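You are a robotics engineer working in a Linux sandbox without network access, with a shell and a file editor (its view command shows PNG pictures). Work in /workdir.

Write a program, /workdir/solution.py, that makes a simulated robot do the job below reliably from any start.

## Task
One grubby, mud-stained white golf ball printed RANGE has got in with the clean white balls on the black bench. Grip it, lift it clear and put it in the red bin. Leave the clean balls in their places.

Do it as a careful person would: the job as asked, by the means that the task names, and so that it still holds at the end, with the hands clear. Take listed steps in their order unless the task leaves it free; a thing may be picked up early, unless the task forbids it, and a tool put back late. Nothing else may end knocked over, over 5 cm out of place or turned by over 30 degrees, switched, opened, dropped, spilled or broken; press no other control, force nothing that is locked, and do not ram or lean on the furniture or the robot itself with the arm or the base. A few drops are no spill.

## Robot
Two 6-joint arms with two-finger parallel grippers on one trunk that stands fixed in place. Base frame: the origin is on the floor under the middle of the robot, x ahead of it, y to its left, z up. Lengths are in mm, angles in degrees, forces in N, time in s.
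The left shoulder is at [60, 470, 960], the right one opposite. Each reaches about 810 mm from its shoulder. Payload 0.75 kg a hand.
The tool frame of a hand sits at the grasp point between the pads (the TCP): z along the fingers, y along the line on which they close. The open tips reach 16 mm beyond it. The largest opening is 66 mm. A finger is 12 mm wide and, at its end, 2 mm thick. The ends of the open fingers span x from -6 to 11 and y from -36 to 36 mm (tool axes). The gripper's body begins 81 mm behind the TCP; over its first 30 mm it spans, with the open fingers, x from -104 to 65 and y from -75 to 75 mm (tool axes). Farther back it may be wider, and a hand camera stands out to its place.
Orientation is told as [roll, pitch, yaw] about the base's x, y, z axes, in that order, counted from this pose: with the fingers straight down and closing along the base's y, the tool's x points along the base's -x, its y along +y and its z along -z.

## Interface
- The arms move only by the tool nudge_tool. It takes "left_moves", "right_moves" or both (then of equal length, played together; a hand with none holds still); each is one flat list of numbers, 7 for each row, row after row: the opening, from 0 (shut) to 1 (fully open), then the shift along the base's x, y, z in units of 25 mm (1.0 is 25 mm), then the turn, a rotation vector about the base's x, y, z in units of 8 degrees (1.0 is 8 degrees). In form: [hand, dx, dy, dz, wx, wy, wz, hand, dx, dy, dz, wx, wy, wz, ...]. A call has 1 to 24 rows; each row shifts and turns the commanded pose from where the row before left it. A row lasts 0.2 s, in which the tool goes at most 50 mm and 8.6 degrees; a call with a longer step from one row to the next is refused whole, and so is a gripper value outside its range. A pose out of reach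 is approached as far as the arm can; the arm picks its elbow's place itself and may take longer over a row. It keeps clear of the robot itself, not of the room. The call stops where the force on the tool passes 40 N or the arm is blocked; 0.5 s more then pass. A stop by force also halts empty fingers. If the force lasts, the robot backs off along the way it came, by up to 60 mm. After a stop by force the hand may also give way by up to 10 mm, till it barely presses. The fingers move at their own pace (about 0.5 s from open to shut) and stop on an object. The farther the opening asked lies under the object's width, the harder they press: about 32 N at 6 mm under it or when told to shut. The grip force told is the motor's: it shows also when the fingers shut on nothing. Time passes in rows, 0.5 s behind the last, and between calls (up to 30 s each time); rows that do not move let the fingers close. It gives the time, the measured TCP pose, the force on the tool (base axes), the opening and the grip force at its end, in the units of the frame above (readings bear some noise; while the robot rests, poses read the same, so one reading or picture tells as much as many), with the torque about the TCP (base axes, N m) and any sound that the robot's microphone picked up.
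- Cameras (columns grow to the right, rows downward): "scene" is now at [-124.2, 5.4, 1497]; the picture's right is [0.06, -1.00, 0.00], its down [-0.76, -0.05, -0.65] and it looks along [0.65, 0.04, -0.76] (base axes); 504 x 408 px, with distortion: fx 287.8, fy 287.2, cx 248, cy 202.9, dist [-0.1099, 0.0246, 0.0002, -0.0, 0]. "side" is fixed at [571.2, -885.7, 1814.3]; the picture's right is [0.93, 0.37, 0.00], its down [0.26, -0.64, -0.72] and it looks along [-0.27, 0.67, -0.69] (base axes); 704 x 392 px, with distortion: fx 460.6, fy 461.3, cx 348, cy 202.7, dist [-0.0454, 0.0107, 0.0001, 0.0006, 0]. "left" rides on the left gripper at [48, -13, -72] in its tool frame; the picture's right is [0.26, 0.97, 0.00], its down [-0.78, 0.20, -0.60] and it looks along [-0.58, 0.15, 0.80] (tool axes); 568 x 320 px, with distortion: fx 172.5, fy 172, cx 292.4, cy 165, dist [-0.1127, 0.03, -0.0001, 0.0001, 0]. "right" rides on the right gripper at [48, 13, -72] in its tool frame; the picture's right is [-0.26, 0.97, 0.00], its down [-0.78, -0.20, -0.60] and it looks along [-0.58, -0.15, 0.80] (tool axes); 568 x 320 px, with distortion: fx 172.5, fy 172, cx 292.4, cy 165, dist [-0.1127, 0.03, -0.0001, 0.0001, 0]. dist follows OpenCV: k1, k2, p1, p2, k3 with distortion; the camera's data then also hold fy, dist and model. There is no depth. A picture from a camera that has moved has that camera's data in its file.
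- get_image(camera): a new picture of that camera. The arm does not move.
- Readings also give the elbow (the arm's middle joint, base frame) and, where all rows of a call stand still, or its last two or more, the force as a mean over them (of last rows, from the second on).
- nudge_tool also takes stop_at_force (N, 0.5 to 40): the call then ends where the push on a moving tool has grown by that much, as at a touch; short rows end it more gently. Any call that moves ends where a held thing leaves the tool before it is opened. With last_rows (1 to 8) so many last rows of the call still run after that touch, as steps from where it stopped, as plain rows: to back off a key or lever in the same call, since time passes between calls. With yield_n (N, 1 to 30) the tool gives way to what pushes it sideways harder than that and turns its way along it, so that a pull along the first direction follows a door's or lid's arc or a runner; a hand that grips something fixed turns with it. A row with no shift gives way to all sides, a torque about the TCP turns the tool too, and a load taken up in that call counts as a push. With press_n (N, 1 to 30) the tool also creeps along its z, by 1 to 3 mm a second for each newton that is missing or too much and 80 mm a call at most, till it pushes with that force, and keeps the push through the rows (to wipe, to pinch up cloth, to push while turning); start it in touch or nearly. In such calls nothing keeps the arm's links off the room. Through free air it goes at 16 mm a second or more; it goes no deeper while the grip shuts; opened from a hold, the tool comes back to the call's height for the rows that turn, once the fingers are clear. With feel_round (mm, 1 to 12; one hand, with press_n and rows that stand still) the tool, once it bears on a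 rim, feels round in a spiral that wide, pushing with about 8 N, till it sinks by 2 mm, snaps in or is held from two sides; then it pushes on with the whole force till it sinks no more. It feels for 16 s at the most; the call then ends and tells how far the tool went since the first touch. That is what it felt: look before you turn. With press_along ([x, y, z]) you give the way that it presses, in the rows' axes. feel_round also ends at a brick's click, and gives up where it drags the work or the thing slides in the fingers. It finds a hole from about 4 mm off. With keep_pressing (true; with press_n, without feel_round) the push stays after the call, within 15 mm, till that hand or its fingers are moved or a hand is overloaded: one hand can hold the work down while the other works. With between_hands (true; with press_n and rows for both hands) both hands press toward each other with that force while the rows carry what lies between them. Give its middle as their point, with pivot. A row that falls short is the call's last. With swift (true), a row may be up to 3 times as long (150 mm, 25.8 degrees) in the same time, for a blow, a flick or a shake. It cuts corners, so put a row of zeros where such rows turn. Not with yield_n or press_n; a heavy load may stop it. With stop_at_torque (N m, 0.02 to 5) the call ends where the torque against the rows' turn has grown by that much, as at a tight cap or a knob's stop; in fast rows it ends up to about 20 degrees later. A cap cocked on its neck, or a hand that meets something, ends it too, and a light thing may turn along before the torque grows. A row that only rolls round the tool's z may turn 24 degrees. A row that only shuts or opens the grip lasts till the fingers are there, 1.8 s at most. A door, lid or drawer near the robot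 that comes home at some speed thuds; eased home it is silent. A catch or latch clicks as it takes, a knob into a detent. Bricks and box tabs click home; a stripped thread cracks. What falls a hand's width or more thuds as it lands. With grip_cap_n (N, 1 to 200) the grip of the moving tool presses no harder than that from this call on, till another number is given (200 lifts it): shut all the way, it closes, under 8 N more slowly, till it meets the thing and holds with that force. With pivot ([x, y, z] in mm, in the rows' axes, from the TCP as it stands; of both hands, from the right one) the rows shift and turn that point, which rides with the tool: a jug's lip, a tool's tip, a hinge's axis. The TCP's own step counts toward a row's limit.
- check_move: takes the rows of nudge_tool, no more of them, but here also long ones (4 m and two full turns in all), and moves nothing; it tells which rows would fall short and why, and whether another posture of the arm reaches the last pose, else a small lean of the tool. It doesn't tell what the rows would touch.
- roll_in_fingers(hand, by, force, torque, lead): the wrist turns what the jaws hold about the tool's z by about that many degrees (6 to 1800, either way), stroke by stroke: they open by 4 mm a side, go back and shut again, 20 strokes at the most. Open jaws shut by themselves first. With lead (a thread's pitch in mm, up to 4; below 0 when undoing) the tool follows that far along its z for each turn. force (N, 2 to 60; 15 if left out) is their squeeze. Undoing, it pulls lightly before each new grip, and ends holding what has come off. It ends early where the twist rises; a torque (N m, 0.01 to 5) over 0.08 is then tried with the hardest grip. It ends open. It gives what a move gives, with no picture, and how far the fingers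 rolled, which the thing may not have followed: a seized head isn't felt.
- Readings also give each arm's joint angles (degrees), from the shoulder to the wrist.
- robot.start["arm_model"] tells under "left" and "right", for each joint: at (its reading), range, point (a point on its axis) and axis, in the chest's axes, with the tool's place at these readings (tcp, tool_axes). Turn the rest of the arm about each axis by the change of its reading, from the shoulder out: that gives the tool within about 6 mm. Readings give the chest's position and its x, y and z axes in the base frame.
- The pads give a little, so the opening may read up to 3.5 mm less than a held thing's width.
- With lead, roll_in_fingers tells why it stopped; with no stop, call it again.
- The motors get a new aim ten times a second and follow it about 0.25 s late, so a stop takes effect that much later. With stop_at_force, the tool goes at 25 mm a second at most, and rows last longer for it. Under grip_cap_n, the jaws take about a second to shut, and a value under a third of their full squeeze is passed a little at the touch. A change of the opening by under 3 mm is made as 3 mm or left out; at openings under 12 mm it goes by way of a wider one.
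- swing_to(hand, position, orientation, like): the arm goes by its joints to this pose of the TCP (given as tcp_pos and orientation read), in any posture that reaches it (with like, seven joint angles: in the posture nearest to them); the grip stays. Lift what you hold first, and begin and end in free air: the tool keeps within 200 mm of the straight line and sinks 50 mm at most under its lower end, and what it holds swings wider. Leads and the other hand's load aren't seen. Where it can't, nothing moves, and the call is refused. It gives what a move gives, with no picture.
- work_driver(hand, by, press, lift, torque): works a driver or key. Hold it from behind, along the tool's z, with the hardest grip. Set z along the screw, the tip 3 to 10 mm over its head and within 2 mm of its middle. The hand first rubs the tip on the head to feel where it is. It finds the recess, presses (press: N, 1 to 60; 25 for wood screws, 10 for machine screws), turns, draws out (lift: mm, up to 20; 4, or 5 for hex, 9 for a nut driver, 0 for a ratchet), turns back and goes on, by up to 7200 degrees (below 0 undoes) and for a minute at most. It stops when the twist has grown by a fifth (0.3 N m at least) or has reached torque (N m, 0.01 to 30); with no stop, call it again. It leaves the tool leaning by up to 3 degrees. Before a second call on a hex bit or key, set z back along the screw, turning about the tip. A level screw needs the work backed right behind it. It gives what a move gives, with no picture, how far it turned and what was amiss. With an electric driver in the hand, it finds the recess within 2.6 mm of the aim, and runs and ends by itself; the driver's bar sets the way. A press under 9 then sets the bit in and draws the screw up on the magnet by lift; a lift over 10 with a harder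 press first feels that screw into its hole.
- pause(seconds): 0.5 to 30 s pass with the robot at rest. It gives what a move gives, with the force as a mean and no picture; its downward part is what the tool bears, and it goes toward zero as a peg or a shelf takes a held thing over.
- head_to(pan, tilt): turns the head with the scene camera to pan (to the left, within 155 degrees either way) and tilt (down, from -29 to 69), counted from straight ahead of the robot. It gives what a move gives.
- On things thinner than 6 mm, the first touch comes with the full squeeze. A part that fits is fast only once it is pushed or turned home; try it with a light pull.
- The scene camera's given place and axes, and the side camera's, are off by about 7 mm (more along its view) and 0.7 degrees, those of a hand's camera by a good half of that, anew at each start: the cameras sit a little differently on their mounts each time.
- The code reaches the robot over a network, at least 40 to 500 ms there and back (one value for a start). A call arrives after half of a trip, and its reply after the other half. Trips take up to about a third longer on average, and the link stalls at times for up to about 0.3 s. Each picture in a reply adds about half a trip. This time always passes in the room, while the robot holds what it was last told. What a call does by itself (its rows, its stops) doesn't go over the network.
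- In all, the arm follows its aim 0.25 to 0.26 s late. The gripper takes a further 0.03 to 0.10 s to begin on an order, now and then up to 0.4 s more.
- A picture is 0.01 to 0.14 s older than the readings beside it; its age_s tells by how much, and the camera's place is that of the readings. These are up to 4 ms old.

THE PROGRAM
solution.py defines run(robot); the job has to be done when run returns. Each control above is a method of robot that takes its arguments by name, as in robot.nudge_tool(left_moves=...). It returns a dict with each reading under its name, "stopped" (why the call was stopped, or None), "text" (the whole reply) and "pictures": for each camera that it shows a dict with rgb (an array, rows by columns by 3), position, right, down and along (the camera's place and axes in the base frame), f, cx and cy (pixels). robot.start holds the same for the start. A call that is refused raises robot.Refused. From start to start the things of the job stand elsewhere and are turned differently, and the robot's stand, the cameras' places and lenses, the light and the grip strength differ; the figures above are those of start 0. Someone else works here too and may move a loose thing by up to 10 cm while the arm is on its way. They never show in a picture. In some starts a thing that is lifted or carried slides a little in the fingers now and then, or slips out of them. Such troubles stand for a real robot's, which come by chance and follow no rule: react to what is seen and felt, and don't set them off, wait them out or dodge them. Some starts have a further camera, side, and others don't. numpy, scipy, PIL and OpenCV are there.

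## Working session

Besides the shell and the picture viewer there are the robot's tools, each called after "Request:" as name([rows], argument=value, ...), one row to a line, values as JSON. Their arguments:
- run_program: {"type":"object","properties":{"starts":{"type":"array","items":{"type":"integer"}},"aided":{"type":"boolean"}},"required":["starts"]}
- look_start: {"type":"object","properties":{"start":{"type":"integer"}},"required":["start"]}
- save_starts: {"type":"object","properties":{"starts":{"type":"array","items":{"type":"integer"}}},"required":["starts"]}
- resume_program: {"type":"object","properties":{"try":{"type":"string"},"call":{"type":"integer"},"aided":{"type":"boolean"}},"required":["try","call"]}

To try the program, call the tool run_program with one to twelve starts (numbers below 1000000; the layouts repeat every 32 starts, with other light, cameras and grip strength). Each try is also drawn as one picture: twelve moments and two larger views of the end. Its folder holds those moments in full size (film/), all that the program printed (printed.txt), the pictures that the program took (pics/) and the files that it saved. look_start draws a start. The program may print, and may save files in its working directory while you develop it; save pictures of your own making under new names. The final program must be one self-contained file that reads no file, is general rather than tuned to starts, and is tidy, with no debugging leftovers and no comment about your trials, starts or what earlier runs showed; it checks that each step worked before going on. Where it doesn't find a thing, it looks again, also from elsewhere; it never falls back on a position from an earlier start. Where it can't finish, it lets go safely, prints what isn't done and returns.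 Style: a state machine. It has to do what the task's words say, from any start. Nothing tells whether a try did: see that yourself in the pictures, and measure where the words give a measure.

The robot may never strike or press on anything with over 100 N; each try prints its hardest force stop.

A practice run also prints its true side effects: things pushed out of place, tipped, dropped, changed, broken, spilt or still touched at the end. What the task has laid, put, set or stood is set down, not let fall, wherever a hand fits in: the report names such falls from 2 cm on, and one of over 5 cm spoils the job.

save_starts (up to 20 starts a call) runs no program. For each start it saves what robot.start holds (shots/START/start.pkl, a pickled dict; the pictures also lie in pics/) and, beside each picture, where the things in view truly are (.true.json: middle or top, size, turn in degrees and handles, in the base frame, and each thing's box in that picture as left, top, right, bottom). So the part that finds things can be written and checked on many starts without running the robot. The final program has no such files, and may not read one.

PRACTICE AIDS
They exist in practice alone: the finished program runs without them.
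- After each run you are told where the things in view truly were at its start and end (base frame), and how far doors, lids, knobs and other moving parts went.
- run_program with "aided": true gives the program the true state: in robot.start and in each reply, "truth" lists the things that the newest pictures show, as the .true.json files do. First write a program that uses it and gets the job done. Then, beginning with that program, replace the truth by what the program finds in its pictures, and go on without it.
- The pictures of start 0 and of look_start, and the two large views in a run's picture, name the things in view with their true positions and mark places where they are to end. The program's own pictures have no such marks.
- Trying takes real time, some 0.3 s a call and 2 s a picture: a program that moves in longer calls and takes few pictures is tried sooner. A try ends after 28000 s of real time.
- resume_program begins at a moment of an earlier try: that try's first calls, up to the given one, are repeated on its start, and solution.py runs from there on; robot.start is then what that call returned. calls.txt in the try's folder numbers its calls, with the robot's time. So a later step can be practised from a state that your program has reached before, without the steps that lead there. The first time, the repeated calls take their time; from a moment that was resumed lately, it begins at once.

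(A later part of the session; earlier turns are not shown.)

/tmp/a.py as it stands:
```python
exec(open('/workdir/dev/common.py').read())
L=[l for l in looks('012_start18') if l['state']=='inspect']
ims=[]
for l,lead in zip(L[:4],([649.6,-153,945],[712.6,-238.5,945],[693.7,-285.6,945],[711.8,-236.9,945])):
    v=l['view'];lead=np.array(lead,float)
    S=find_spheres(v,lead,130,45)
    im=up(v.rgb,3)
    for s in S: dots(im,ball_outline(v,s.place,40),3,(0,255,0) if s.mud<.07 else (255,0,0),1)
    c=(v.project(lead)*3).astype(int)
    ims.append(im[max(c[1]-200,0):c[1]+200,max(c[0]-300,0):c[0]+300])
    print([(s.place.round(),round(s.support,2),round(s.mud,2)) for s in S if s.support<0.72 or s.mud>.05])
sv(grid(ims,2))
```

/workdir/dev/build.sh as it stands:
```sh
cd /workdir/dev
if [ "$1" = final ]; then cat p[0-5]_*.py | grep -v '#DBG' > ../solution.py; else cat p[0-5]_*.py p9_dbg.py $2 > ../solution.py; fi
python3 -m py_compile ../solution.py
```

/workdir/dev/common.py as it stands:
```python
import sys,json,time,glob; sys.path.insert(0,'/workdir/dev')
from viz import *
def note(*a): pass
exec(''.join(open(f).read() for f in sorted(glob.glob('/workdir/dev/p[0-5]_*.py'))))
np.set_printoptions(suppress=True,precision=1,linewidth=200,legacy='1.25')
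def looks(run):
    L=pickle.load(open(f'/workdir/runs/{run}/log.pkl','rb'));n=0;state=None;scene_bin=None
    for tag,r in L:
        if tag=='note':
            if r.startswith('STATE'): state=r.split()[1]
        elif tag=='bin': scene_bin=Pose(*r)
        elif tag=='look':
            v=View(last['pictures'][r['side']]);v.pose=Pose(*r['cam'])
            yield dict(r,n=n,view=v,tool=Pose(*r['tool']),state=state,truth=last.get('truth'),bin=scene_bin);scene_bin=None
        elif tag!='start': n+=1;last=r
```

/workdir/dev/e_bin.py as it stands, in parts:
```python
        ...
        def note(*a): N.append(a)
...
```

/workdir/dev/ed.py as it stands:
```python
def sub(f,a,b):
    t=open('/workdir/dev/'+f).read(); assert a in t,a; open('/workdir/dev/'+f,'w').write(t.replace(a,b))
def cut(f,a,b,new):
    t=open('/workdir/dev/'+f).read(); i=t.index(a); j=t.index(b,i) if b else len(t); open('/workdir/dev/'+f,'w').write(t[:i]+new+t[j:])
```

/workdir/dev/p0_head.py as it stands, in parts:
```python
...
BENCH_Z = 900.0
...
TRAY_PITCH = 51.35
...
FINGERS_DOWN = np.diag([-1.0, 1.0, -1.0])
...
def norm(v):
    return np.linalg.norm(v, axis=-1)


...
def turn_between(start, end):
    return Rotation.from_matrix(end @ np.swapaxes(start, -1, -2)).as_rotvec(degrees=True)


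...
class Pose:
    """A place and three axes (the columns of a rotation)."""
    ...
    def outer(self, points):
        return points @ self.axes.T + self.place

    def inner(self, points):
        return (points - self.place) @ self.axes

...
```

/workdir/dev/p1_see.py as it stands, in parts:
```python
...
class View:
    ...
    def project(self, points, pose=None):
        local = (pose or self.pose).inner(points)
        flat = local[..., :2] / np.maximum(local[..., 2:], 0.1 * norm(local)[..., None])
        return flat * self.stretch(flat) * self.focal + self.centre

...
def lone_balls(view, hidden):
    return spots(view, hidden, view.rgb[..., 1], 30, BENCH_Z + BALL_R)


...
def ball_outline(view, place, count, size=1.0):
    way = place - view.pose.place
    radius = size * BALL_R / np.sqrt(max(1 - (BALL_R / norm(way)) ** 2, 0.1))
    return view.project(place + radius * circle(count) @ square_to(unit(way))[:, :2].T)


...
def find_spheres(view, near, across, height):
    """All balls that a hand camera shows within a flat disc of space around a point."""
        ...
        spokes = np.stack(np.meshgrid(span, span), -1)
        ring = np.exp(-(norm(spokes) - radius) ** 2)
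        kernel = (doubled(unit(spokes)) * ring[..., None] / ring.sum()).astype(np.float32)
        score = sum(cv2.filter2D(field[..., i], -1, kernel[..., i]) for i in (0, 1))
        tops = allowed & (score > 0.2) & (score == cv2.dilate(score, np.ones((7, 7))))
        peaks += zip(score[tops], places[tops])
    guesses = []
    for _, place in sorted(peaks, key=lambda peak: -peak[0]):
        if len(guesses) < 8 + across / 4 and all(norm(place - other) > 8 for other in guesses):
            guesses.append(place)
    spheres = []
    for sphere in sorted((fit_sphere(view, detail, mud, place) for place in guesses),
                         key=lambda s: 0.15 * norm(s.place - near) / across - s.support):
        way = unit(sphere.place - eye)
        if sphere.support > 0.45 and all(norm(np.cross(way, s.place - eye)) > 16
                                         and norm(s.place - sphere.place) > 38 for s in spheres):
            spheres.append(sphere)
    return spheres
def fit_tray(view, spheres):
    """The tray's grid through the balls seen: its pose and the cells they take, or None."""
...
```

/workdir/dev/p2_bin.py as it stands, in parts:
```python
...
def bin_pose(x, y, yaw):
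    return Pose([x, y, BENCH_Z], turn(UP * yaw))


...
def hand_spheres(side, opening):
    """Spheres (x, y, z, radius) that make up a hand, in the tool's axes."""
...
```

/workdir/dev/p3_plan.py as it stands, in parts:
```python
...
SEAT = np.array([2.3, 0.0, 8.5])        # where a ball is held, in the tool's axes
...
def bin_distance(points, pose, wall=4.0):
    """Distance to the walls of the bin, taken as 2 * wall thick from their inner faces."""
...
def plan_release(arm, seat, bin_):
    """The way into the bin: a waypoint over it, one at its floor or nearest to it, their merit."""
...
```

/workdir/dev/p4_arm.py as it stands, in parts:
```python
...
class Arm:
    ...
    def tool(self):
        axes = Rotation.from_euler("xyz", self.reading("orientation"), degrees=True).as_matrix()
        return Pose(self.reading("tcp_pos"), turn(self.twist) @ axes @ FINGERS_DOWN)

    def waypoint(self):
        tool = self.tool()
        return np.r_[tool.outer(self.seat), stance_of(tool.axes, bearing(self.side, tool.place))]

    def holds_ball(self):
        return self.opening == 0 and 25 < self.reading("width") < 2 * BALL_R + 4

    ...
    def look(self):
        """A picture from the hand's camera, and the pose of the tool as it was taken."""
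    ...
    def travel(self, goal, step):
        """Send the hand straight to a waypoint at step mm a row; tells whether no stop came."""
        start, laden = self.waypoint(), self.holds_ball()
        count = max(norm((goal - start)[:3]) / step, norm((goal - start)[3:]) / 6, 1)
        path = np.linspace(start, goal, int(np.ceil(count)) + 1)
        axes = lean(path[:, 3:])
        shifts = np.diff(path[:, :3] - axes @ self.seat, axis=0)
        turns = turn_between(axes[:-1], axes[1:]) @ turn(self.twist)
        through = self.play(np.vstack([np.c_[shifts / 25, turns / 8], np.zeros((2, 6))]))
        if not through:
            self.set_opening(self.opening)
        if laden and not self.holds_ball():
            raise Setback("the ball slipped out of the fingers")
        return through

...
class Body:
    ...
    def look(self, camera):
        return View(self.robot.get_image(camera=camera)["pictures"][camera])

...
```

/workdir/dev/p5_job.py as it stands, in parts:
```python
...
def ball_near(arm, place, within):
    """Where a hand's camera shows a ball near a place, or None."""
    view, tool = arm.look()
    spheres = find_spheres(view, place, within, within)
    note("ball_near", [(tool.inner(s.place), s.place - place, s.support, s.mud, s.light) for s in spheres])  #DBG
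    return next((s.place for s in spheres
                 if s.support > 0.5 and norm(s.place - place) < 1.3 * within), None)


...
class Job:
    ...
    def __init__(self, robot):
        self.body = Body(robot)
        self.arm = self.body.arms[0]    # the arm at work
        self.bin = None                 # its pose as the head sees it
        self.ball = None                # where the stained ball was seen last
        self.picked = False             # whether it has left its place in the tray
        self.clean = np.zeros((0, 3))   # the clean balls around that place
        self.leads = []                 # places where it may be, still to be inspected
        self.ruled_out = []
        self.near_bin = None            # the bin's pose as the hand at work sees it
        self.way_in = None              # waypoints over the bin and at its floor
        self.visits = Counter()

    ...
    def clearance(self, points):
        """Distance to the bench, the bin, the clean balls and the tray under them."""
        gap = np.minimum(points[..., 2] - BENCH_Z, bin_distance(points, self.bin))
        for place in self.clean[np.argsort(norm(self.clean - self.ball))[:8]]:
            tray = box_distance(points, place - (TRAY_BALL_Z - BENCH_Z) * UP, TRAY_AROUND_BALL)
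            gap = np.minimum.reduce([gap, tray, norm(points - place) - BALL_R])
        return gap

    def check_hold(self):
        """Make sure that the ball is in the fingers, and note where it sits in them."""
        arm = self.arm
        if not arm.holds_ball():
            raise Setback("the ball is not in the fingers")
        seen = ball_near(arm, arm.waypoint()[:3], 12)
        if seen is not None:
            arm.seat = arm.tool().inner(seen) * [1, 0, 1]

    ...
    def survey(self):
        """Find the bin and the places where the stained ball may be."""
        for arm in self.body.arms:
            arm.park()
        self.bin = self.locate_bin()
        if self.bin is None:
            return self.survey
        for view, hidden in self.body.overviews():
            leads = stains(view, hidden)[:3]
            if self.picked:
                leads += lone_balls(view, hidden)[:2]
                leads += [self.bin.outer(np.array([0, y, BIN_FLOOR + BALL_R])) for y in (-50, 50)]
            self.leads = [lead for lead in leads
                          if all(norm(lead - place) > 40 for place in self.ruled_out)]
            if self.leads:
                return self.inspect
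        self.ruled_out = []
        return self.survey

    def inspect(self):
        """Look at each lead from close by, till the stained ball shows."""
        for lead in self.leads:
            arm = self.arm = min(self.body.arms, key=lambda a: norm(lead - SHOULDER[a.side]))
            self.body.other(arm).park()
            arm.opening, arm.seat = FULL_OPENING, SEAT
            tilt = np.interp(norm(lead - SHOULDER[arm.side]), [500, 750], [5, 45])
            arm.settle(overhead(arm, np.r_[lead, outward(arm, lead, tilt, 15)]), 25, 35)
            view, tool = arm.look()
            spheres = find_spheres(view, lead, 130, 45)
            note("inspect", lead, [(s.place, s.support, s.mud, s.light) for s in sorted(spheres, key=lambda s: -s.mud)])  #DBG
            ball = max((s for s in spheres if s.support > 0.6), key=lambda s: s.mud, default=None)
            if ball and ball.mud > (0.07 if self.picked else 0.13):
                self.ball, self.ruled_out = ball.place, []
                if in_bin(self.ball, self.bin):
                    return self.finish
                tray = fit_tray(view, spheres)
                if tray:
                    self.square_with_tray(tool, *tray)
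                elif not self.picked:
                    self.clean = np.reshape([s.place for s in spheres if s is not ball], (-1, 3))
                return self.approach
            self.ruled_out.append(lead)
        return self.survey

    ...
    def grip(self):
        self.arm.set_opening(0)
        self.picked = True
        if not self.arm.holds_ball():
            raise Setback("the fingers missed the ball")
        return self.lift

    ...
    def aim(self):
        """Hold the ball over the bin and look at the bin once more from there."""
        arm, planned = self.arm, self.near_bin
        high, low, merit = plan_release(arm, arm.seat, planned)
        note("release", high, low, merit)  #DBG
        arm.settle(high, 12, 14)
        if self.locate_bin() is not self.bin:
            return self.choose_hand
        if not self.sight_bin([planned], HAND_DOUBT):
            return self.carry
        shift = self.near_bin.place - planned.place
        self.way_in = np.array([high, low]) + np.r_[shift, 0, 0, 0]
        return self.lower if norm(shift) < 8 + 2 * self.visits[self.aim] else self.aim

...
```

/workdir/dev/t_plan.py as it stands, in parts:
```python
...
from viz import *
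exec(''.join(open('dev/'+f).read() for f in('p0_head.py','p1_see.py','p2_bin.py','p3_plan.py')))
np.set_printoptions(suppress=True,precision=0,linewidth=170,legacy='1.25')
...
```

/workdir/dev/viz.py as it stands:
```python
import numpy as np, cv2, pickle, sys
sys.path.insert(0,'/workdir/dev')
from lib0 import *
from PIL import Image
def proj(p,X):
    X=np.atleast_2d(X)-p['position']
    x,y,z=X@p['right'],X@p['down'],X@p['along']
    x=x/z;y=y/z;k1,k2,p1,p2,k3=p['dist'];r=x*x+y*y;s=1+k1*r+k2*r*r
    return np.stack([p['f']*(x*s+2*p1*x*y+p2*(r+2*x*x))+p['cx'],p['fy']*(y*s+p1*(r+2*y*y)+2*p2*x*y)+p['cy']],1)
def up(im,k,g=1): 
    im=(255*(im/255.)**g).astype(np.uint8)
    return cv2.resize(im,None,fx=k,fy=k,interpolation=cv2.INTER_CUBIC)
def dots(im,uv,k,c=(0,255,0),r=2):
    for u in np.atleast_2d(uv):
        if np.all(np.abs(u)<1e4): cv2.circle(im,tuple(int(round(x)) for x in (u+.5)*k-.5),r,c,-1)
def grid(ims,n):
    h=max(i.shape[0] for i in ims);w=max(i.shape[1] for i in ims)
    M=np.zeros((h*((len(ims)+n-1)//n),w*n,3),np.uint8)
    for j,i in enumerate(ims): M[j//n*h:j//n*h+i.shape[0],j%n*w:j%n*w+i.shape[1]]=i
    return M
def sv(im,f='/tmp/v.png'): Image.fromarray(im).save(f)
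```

View /tmp/v.png

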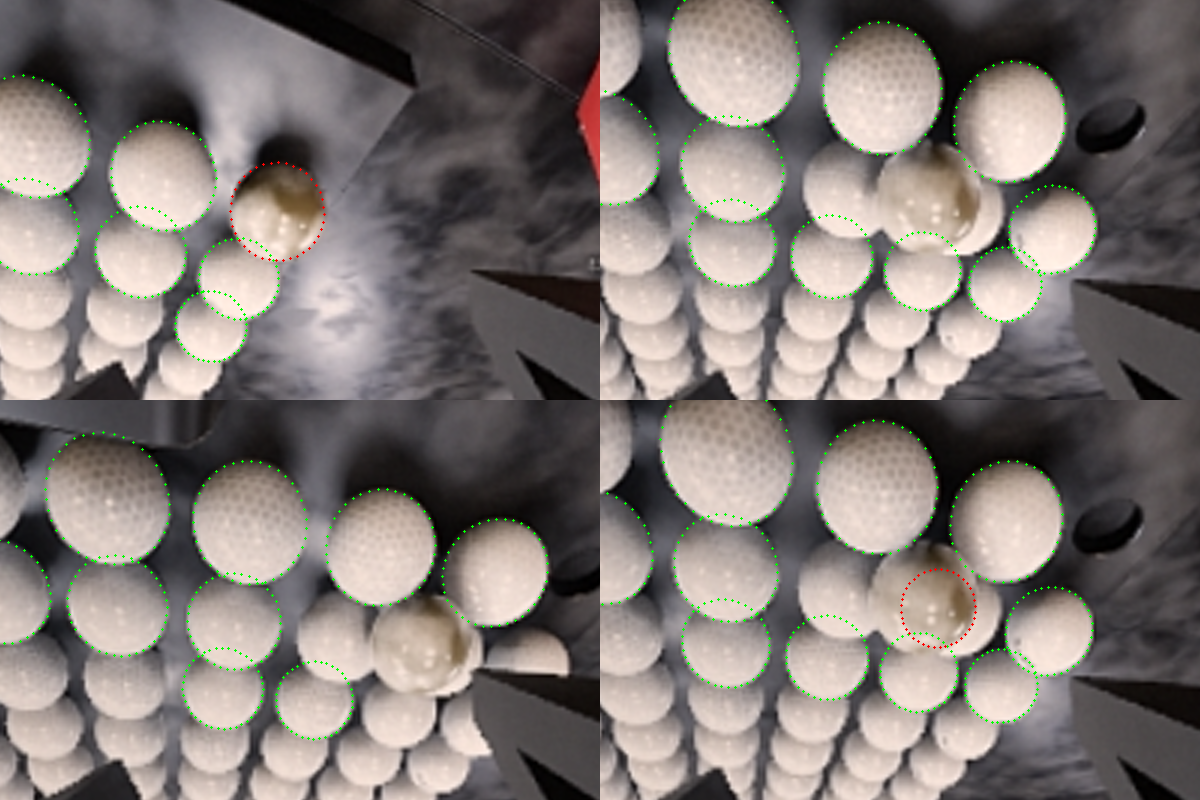

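```bash
cd /workdir && cat dev/e_ds.py; time python3 dev/e_ds.py | tail -8; python3 - <<'E'
exec(open('dev/ed.py').read())
sub('p1_see.py',"""        if len(guesses) < 8 + across / 4 and all(norm(place - other) > 8 for other in guesses):
""","""        is_new = all(norm(place - other) > 0.08 * norm(place - eye) for other in guesses)
        if is_new and len(guesses) < 8 + across / 3:
""")
E
python3 /tmp/a.py;  time python3 dev/e_ds.py | tail -8
```

```text
exec(open('dev/common.py').read())
from multiprocessing import Pool
D=pickle.load(open('/tmp/ds.pkl','rb'));TW=pickle.load(open('/tmp/tw.pkl','rb'))
for a in sys.argv[1:]: exec(a)
def one(i):
    global note
    d=D[i];rng=np.random.default_rng(i);N=[]
    def note(*a): N.append(a)
    v=View(d['pic']);T=Pose(*d['raw']);v.pose=T@Pose(*d['mount']);hid=hidden_by_fingers(v,T,d['width'],d['seat']);B=bin_pose(*d['bin'])
    g=B.moved(np.r_[rng.normal(0,[14,10]),0],UP*rng.normal(0,1.2))
    t=time.time();pose,err,q=refine_bin(v,hid,g,T.place,HEAD_DOUBT);t=time.time()-t;qf=refine_bin(v,hid,g.moved(0,180*UP),T.place,HEAD_DOUBT)[2]
    T=T.moved(0,err);e=pose.inner(T.outer(d['seat']))-B.inner(d['ball'])
    ea=turn_between(B.axes.T@turn(TW[i][:3])@d['raw'][1],pose.axes.T@T.axes) if i<len(TW) else np.zeros(3)
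    return e,ea,q,qf,N[0][1],N[0][2],t
with Pool() as p: R=p.map(one,range(len(D)))
for d,(e,ea,q,qf,ov,met,t) in zip(D,R):
    if norm(e)>5 or q<.8 or qf>q-.2: print(d['run'],d['n'],d['k'],e,ea,'q %.2f flip %.2f ov %.2f met %.2f'%(q,qf,ov,met))
for k in(0,1): print(k,np.percentile([norm(r[0]) for d,r in zip(D,R) if d['k']==k],[50,75,90,100]),np.percentile([norm(r[1]) for d,r in zip(D,R) if d['k']==k],[50,75,90,100]))
print(np.mean([r[-1] for r in R]))
010_start4 54 0 [-1.3 -0.3  5.3] [ 0.  -0.6 -0.1] q 0.83 flip 0.64 ov 0.96 met 0.87
011_start13 54 0 [-2.2 -6.7  5.9] [ 1.5 -0.5 -0.1] q 0.87 flip 0.69 ov 0.91 met 0.95
011_start2 34 0 [-5.2  7.5 -1.2] [-0.8 -0.8 -1.3] q 0.87 flip 0.76 ov 0.98 met 0.88
011_start32 51 0 [ 2.6 -1.2  0.6] [ 0.3  0.4 -0.1] q 0.89 flip 0.80 ov 0.98 met 0.91
011_start44 74 1 [ 1.1 -5.6  0.5] [0.5 0.2 0.9] q 0.99 flip 0.41 ov 0.99 met 1.00
0 [ 4.3  6.1  9.7 15.2] [0.9 1.3 1.8 2.4]
1 [2.3 3.5 4.2 6.6] [0.6 1.  1.3 2. ]
0.1152855565276327
[(array([ 664., -158.,  940.]), 0.88, 0.21), (array([ 715., -208.,  945.]), 0.71, 0.0)]
[(array([ 687., -237.,  965.]), 0.76, 0.09), (array([ 726., -261.,  933.]), 0.58, -0.0), (array([ 812., -259.,  945.]), 0.67, 0.0), (array([ 804., -160.,  945.]), 0.67, -0.0), (array([ 772., -270.,  986.]), 0.47, 0.0)]
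[(array([ 713., -261.,  941.]), 0.69, 0.0), (array([ 684., -236.,  965.]), 0.67, 0.09), (array([ 811., -308.,  946.]), 0.71, -0.01), (array([ 660., -413.,  953.]), 0.62, 0.01), (array([ 770., -276.,  986.]), 0.57, 0.0)]
[(array([ 687., -237.,  965.]), 0.81, 0.09), (array([ 851., -258.,  950.]), 0.64, 0.0)]
010_start4 54 0 [-1.3 -0.3  5.3] [ 0.  -0.6 -0.1] q 0.83 flip 0.64 ov 0.96 met 0.87
011_start13 54 0 [-2.2 -6.7  5.9] [ 1.5 -0.5 -0.1] q 0.87 flip 0.69 ov 0.91 met 0.95
011_start2 34 0 [-5.2  7.5 -1.2] [-0.8 -0.8 -1.3] q 0.87 flip 0.76 ov 0.98 met 0.88
011_start32 51 0 [ 2.6 -1.2  0.6] [ 0.3  0.4 -0.1] q 0.89 flip 0.80 ov 0.98 met 0.91
011_start44 74 1 [ 1.1 -5.6  0.5] [0.5 0.2 0.9] q 0.99 flip 0.41 ov 0.99 met 1.00
0 [ 4.3  6.1  9.7 15.2] [0.9 1.3 1.8 2.4]
1 [2.3 3.5 4.2 6.6] [0.6 1.  1.3 2. ]
0.13749558110780355
real	0m9.849s
user	0m18.828s
sys	0m0.427s

real	0m12.372s
user	0m22.164s
sys	0m0.593s
```

```bash
cd /workdir && cat > dev/e_ball.py <<'E'
exec(open('/workdir/dev/common.py').read())
import re,os
from multiprocessing import Pool
num=lambda s:np.array([float(x) for x in s.split()])
def one(run):
    N=[l for l in open(f'/workdir/runs/{run}/out.txt') if l.startswith(('inspect','ball_near','sight_bin'))]
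    L=list(looks(run)); out=[]
    if len(N)!=len(L): return [(run,'mismatch',len(N),len(L))]
    for l,n in zip(L,N):
        A=[num(x) for x in re.findall(r'\[([^\]]*)\]',n)];v=l['view']
        if n.startswith('inspect') and len(A)>1:
            t=time.time();S=find_spheres(v,A[0],130,45)
            G=sorted((s for s in S if s.support>.6),key=lambda s:-s.mud);tr=fit_tray(v,S)
            out.append((run,l['n'],'I',norm(G[0].place-A[1]),G[0].mud,G[1].mud if len(G)>1 else 0,G[0].support,tr and len(tr[1]),tr and turn_between(np.eye(3),tr[0].axes),time.time()-t))
        elif n.startswith('ball_near') and A:
            old=l['tool'].outer(A[0]);place=old-A[1]
            d=norm(l['tool'].inner(place)-SEAT);w=50 if l['state']=='verify' else 12 if l['opening']==0 else 12+d/4
            S=find_spheres(v,place,w,w)
            s=next((s for s in S if s.support>.5 and norm(s.place-place)<1.3*w),None)
            out.append((run,l['n'],l['state'],norm(s.place-old) if s else 99,d,s and s.support))
    return out
runs=[os.path.basename(d) for a in sys.argv[1:] for d in sorted(glob.glob(f'/workdir/runs/{a}_*'))]
with Pool() as p: R=sum(p.map(one,runs),[])
I=[r for r in R if r[2]=='I'];B=[r for r in R if r[2]!='I' and r[1]!='mismatch']
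print([r for r in R if r[1]=='mismatch'])
print('inspect',len(I),'mud',np.round(sorted(r[4] for r in I)[:8],2).tolist(),'second',np.round(sorted(r[5] for r in I)[-5:],2).tolist(),'cells',sorted(r[7] or 0 for r in I)[:8],'time',np.mean([r[-1] for r in I]))
for r in I:
    if r[3]>2: print(r[:7])
print(len(B),np.percentile([r[3] for r in B],[50,90,99,100]))
for r in B:
    if r[3]>2: print(r)
E
python3 dev/e_ball.py 010 011 012 | cut -c1-250
```

```text
multiprocessing.pool.RemoteTraceback: 
"""
Traceback (most recent call last):
  File "/workdir/dev/e_ball.py", line 14, in one
    out.append((run,l['n'],'I',norm(G[0].place-A[1]),G[0].mud,G[1].mud if len(G)>1 else 0,G[0].support,tr and len(tr[1]),tr and turn_between(np.eye(3),tr[0].axes),time.time()-t))
                                    ~^^^
IndexError: list index out of range
"""

The above exception was the direct cause of the following exception:

Traceback (most recent call last):
  File "/workdir/dev/e_ball.py", line 23, in <module>
    with Pool() as p: R=sum(p.map(one,runs),[])
                            ~~~~~^^^^^^^^^^
IndexError: list index out of range
```

```bash
cd /workdir && sed -i 's/^            out.append((run,l\[.n.\],.I.,/            if not G: print(run,l["n"],"none",n[:150]); continue\n&/' dev/e_ball.py && python3 dev/e_ball.py 010 011 012 | cut -c1-250
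```

```text
012_start2 83 none inspect [353.1 -61.4 945. ] (([367.2 -55.9 898.8] 0.71 0.13 58.59) ([ 346.1 -110.8 942.9] 0.46 0.01 29.81) ([451.1 -90.8 915.2] 0.58 -0.02 102.37))

012_start3 45 none inspect [241.7 23.8 921.4] (([306.3 -21.8 963.8] 0.49 -0.02 76.24))

012_start3 47 none inspect [229.4 770.6 921.4] (([322.6 873.1 901.1] 0.56 0.02 36.80))

012_start3 49 none inspect [514.5 49.7 925.4] (([513.5 -64.9 933.3] 0.49 -1.13 104.90))

012_start3 51 none inspect [443.9 120.5 925.4] (([435.6 17.5 930.7] 0.47 -1.21 94.24))

012_start3 93 none inspect [597.3 43. 921.4] (([705.8 116.1 935.3] 0.51 -0.01 90.25) ([625.5 -23.3 970.8] 0.56 -0.02 153.49))

012_start3 96 none inspect [543.3 -9. 921.4] (([523.9 -13.3 905.1] 0.50 -1.82 35.14))

012_start3 111 none inspect [241.7 -69.9 921.4] (([302.5 39.6 905.2] 0.57 0.03 18.27))

012_start3 120 none inspect [288.1 943.8 921.4] (([ 359.6 1031.8 962.5] 0.47 0.00 115.86))

[]
inspect 46 mud [0.019999999552965164, 0.029999999329447746, 0.029999999329447746, 0.029999999329447746, 0.05000000074505806, 0.09000000357627869, 0.09000000357627869, 0.09000000357627869] second [0.05999999865889549, 0.05999999865889549, 0.0700000002
('012_start18', 67, 'I', 83.60927042464645, 0.092510335, 0.02561907, 0.7638888888888888)
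('012_start18', 79, 'I', 132.4484170668938, 0.09092614, 0.029782202, 0.6666666666666666)
('012_start18', 107, 'I', 132.5559348631324, 0.09994248, 0.030212587, 0.6805555555555556)
('012_start3', 60, 'I', 102.1393322441687, 0.028381687, 0.028318442, 0.8055555555555556)
('012_start3', 106, 'I', 45.28060112397411, 0.022094201, 0, 0.7083333333333334)
300 [ 0.1  0.2  1.7 14.8]
('010_start18', 37, 'hand_over', 14.804569088723172, 99.48009786896773, 0.7083333333333334)
('011_start44', 11, 'approach', 5.502358961795343, 49.13918274208073, 0.6805555555555556)
('012_start17', 81, 'approach', 4.946882585123327, 1.068383177136501, 0.7083333333333334)
```

```bash
cd /workdir && cat > /tmp/a.py <<'E'
exec(open('/workdir/dev/common.py').read())
import re
num=lambda s:np.array([float(x) for x in s.split()])
ims=[]
for run,k in (('010_start18',37),('011_start44',11),('012_start17',81)):
    N=[l for l in open(f'/workdir/runs/{run}/out.txt') if l.startswith(('inspect','ball_near','sight_bin'))]
    for l,n in zip(looks(run),N):
        if l['n']!=k: continue
        A=[num(x) for x in re.findall(r'\[([^\]]*)\]',n)];v=l['view'];print(n[:200].strip())
        old=l['tool'].outer(A[0]);place=old-A[1];d=norm(l['tool'].inner(place)-SEAT);w=12+d/4
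        S=find_spheres(v,place,w,w);print([(s.place-place,round(s.support,2)) for s in S])
        im=up(v.rgb,4);dots(im,ball_outline(v,old,40),4,(0,255,0),1);dots(im,ball_outline(v,S[0].place,40),4,(255,0,0),1)
        c=(v.project(old)*4).astype(int);ims.append(im[max(c[1]-200,0):c[1]+200,max(c[0]-200,0):c[0]+200])
sv(grid(ims,3))
E
python3 /tmp/a.py
```

```text
ball_near (([-10.6 -22.3 114.6] [ 13.1 -12.5 7.2] 0.76 0.18 113.35) ([ 29.8 -1. 111.8] [-27.8 0.2 -9.1] 0.53 0.04 57.61))
[(array([ 7.4,  0.3, 12. ]), 0.71)]
ball_near (([ 2.5 -1.8 53. ] [-2.7 2.1 3.3] 0.72 0.14 55.76))
[(array([ 0.6, -2.3,  3.5]), 0.68)]
ball_near (([-1.8 -0.2 13.6] [ 2. 5.2 -2.1] 0.72 0.19 17.53))
[(array([ 0.3,  0.9, -0.3]), 0.71)]
```

View /tmp/v.png

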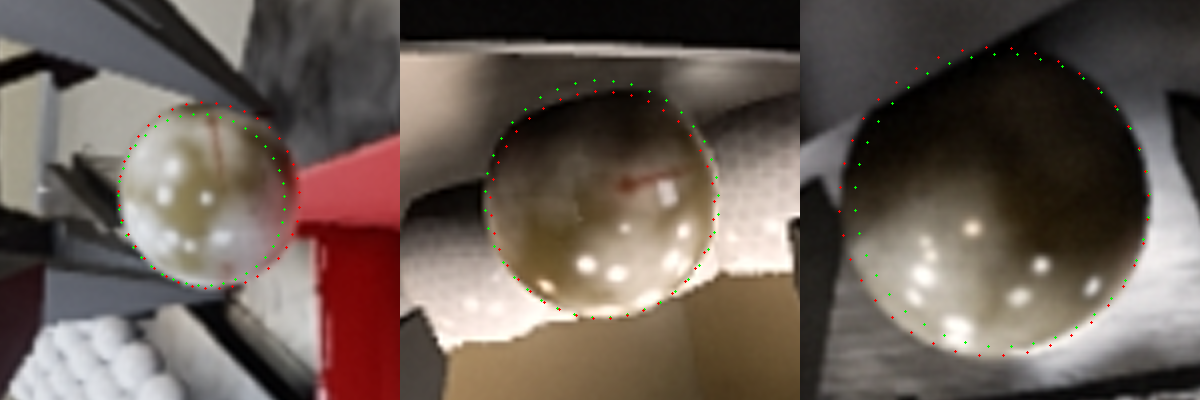

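```bash
cd /workdir && python3 - <<'E'
import glob,re,numpy as np
R=[]
for d in sorted(glob.glob('runs/*/out.txt')):
    for l in open(d):
        if l.startswith('inspect'):
            S=re.findall(r'\(\[([^\]]*)\] ([-\d.]+) ([-\d.]+) ([-\d.]+)\)',l)
            lead=np.array(re.search(r'\[([^\]]*)\]',l).group(1).split(),float)
            S=[(np.array(a.split(),float),float(b),float(c)) for a,b,c,_ in S if float(b)>.6]
            if len(S)>1: R.append((d.split('/')[1],S[0][2],S[1][2],np.linalg.norm(S[0][0]-lead),S[0][1]))
            break
print(len(R));print(sorted(r[1] for r in R));print(sorted(r[2] for r in R)[-12:]);print(np.round(sorted(r[3] for r in R)[-8:]));print(sorted(r[4] for r in R)[:8])
E
```

```text
48
[0.03, 0.04, 0.04, 0.05, 0.06, 0.19, 0.2, 0.2, 0.2, 0.21, 0.21, 0.21, 0.21, 0.21, 0.21, 0.21, 0.21, 0.21, 0.21, 0.21, 0.21, 0.21, 0.22, 0.22, 0.22, 0.22, 0.22, 0.22, 0.22, 0.22, 0.22, 0.22, 0.22, 0.22, 0.23, 0.23, 0.23, 0.23, 0.23, 0.23, 0.23, 0.24, 0.24, 0.24, 0.24, 0.24, 0.25, 0.25]
[0.05, 0.05, 0.06, 0.06, 0.07, 0.07, 0.08, 0.09, 0.09, 0.23, 0.24, 0.25]
[ 42.  43.  43.  53.  54.  68. 100. 121.]
[0.76, 0.78, 0.79, 0.79, 0.79, 0.81, 0.81, 0.81]
```

```bash
cd /workdir && python3 - <<'E'
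import glob,re,numpy as np
for d in sorted(glob.glob('runs/*/out.txt')):
    for l in open(d):
        if l.startswith('inspect'):
            S=re.findall(r'\(\[([^\]]*)\] ([-\d.]+) ([-\d.]+) ([-\d.]+)\)',l)
            lead=np.array(re.search(r'\[([^\]]*)\]',l).group(1).split(),float)
            S=sorted([(np.array(a.split(),float),float(b),float(c)) for a,b,c,_ in S if float(b)>.6],key=lambda s:-s[2])
            if len(S)>1 and (S[0][2]<.2 or S[1][2]>.05 or np.linalg.norm(S[0][0]-lead)>42): print(d.split('/')[1],S[0][2],S[1][2],np.round(S[0][0]-lead),np.round(S[1][0]-S[0][0]))
            break
E
```

```text
007_start13 0.24 0.06 [ 9. -1. -2.] [ -5. -53.   4.]
007_start3 0.22 0.05 [42. -1. 10.] [  -8. -104.   -0.]
008_start13 0.24 0.08 [ 8. -0. -2.] [  -5. -103.    4.]
009_start13 0.23 0.09 [ 7.  1. -0.] [  -4. -103.    3.]
010_start14 0.23 0.07 [-2. -3.  0.] [   0. -102.    5.]
010_start16 0.19 0.04 [2. 0. 0.] [  -4. -103.    2.]
010_start3 0.23 0.03 [42.  0.  8.] [  -2. -104.   -3.]
011_start13 0.24 0.09 [ 7. -1. -0.] [  -4. -103.    3.]
011_start19 0.22 0.06 [19. -4.  3.] [   3. -102.   -0.]
012_start14 0.22 0.07 [-7.  1. -0.] [   1. -103.    5.]
012_start17 0.22 0.06 [-10.  -2.  -4.] [   2. -103.    7.]
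012_start3 0.22 0.03 [42. -0.  8.] [  -3. -104.   -3.]
```

```bash
cd /workdir && cat dev/t_rel.py | head -20; cat > /tmp/a.py <<'E'
exec(open('/workdir/dev/common.py').read())
import os
# least distance of the working hand to the true bin, by state
for d in sorted(glob.glob('/workdir/runs/01[01]_*')+glob.glob('/workdir/runs/005_*')):
    L=pickle.load(open(d+'/log.pkl','rb'));B=None;state=None;M={}
    for tag,r in L:
        if tag=='note':
            if r.startswith('STATE'): state=r.split()[1]
        elif isinstance(r,dict) and 'right_tcp_pos' in r:
            for t in r.get('truth',[]):
                if 'bin' in t['name']: B=bin_pose(*t['centre'][:2],t['yaw'])
            if state in('inspect','approach','grip','lift','hand_over','carry') and tag=='nudge_tool':
              for side in('left','right'):
                T=Pose(r[side+'_tcp_pos'],Rotation.from_euler('xyz',r[side+'_orientation'],degrees=True).as_matrix()@FINGERS_DOWN)
                H=hand_spheres(side,52);g=(bin_distance(T.outer(H[:,:3]),B)-H[:,3]).min();M[state]=min(M.get(state,999),round(g))
    print(os.path.basename(d),B.place[:2],*M.values())
E
python3 /tmp/a.py
```

```text
exec(open('dev/common.py').read())
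import time
class A: 
    def __init__(s,side,tw=(0,0,0)): s.side=side; s.twist=np.array(tw,float)
def span(arm,w,seat):
    axes=lean(w[3:]); return norm(w[:3]-axes@seat-WRIST_TO_TCP*axes[:,2]@turn(arm.twist)-SHOULDER[arm.side])
import glob,json
np.set_printoptions(suppress=True,precision=1,linewidth=200)
for x,y,yaw in [(647,70,90),(647,70,270),(640,0,0),(600,100,45),(341,100,30),(500,192,120)]:
    for side in ('left','right'):
        a=A(side,(1.7,.4,-2) if side=='left' else (0,0,0)); t=time.time()
        h,l,m=plan_release(a,SEAT,bin_pose(x,y,yaw))
        print((x,y,yaw),side[0],h,l,'%.1f'%m,np.array([span(a,w,SEAT) for w in np.linspace(l,h,4)]),'%.1fs'%(time.time()-t))
005_start1 [572.  80.]
005_start10 [482. 109.]
005_start12 [471. -17.]
005_start13 [647.  70.]
005_start15 [453.  94.]
005_start16 [374. -27.]
005_start18 [465.  25.]
005_start3 [497.  79.]
005_start4 [362. 192.]
005_start5 [494.  22.]
005_start6 [530.  86.]
005_start8 [511.  28.]
010_start14 [509. 135.] 193 133 133 135 61 39
010_start15 [453.  94.] 135 111 111 112 55 58
010_start16 [374. -27.] 87 49 53 48 46
010_start17 [368. 191.] 217 217 217 217 52 56
010_start18 [465.  25.] 109 92 91 93 43 52
010_start19 [405.  19.] 120 89 89 90 43 57
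010_start2 [341.  33.] 142 116 118 116 68
010_start3 [497.  79.] 114 87 87 89 40 52
010_start32 [440.  81.] 174 122 123 123 65 56
010_start33 [516.  57.] 54 182 183 -2 56 27
010_start4 [362. 192.] 166 166 166 166 56 58
010_start44 [472.  61.] 279 39 122 35 32 38
011_start11 [523. 144.] 224 186 185 186 31 62
011_start13 [639.  85.] 38 113 112 114 96 36
011_start19 [405.  19.] 120 87 87 88 37 39
011_start2 [341.  33.] 142 115 118 115 49
011_start32 [440.  81.] 174 122 120 121 65 55
011_start33 [570.  82.] 210 182 183 187 44 42
011_start41 [410.  68.] 177 121 122 122 45 51
011_start44 [472.  61.] 279 40 124 35 32 37
```

```bash
cd /workdir && python3 - <<'E'
exec(open('dev/ed.py').read())
sub('p4_arm.py',"        start, laden = self.waypoint(), self.holds_ball()\n","        start = self.waypoint()\n")
sub('p4_arm.py',"        if laden and not self.holds_ball():","        if self.opening == 0 and not self.holds_ball():")
sub('p5_job.py',"""        self.picked = False             # whether it has left its place in the tray
        self.clean = np.zeros((0, 3))   # the clean balls around that place
""","""        self.pocket = None              # its place in the tray, once it has been gripped there
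        self.clean = np.zeros((0, 3))   # the clean balls near it
""")
sub('p5_job.py',"""        gap = np.minimum(points[..., 2] - BENCH_Z, bin_distance(points, self.bin))
""","""        to_bin = bin_distance(points, self.bin)     # known only roughly, so it gets more room
        gap = np.minimum(points[..., 2] - BENCH_Z, np.maximum(to_bin - 20, to_bin / 4))
""")
sub('p5_job.py',"""    def check_hold(self):""","""    def is_stained(self, ball, spheres):
        \"\"\"A ball in the tray's rows must be plainly muddy; a stray one may show a paler side.\"\"\"
        offsets = [sphere.place - ball.place for sphere in spheres]
        in_row = any(abs(norm(off) - TRAY_PITCH) < 7 and abs(off[2]) < 12 for off in offsets)
        fell_back = self.pocket is not None and norm(ball.place - self.pocket) < 30
        return ball.mud > (0.13 if in_row and not fell_back else 0.07)

    def check_hold(self):""")
sub('p5_job.py',"""            if self.picked:
                leads += lone_balls(view, hidden)[:2]
""","""            if self.visits[self.inspect]:
                leads += lone_balls(view, hidden)[:2]
            if self.pocket is not None:
""")
sub('p5_job.py',"if ball and ball.mud > (0.07 if self.picked else 0.13):","if ball and self.is_stained(ball, spheres):")
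sub('p5_job.py',"elif not self.picked:","elif self.pocket is None:")
sub('p5_job.py',"""        self.picked = True
""","""        if self.pocket is None:
            self.pocket = self.ball
""")
sub('p5_job.py',"""    view, tool = arm.look()
    spheres = find_spheres(view, place, within, within)
    note("ball_near", [(tool.inner""","""    spheres = find_spheres(arm.look()[0], place, within, within)
    note("ball_near", [(arm.tool().inner""")
sub('p5_job.py',"""        high, low, merit = plan_release(arm, arm.seat, planned)
        note("release", high, low, merit)""","""        high, low, _ = plan_release(arm, arm.seat, planned)
        note("release", high, low, _)""")
E
grep -n picked dev/p*.py; sh dev/build.sh
```

```text
(no output)
```

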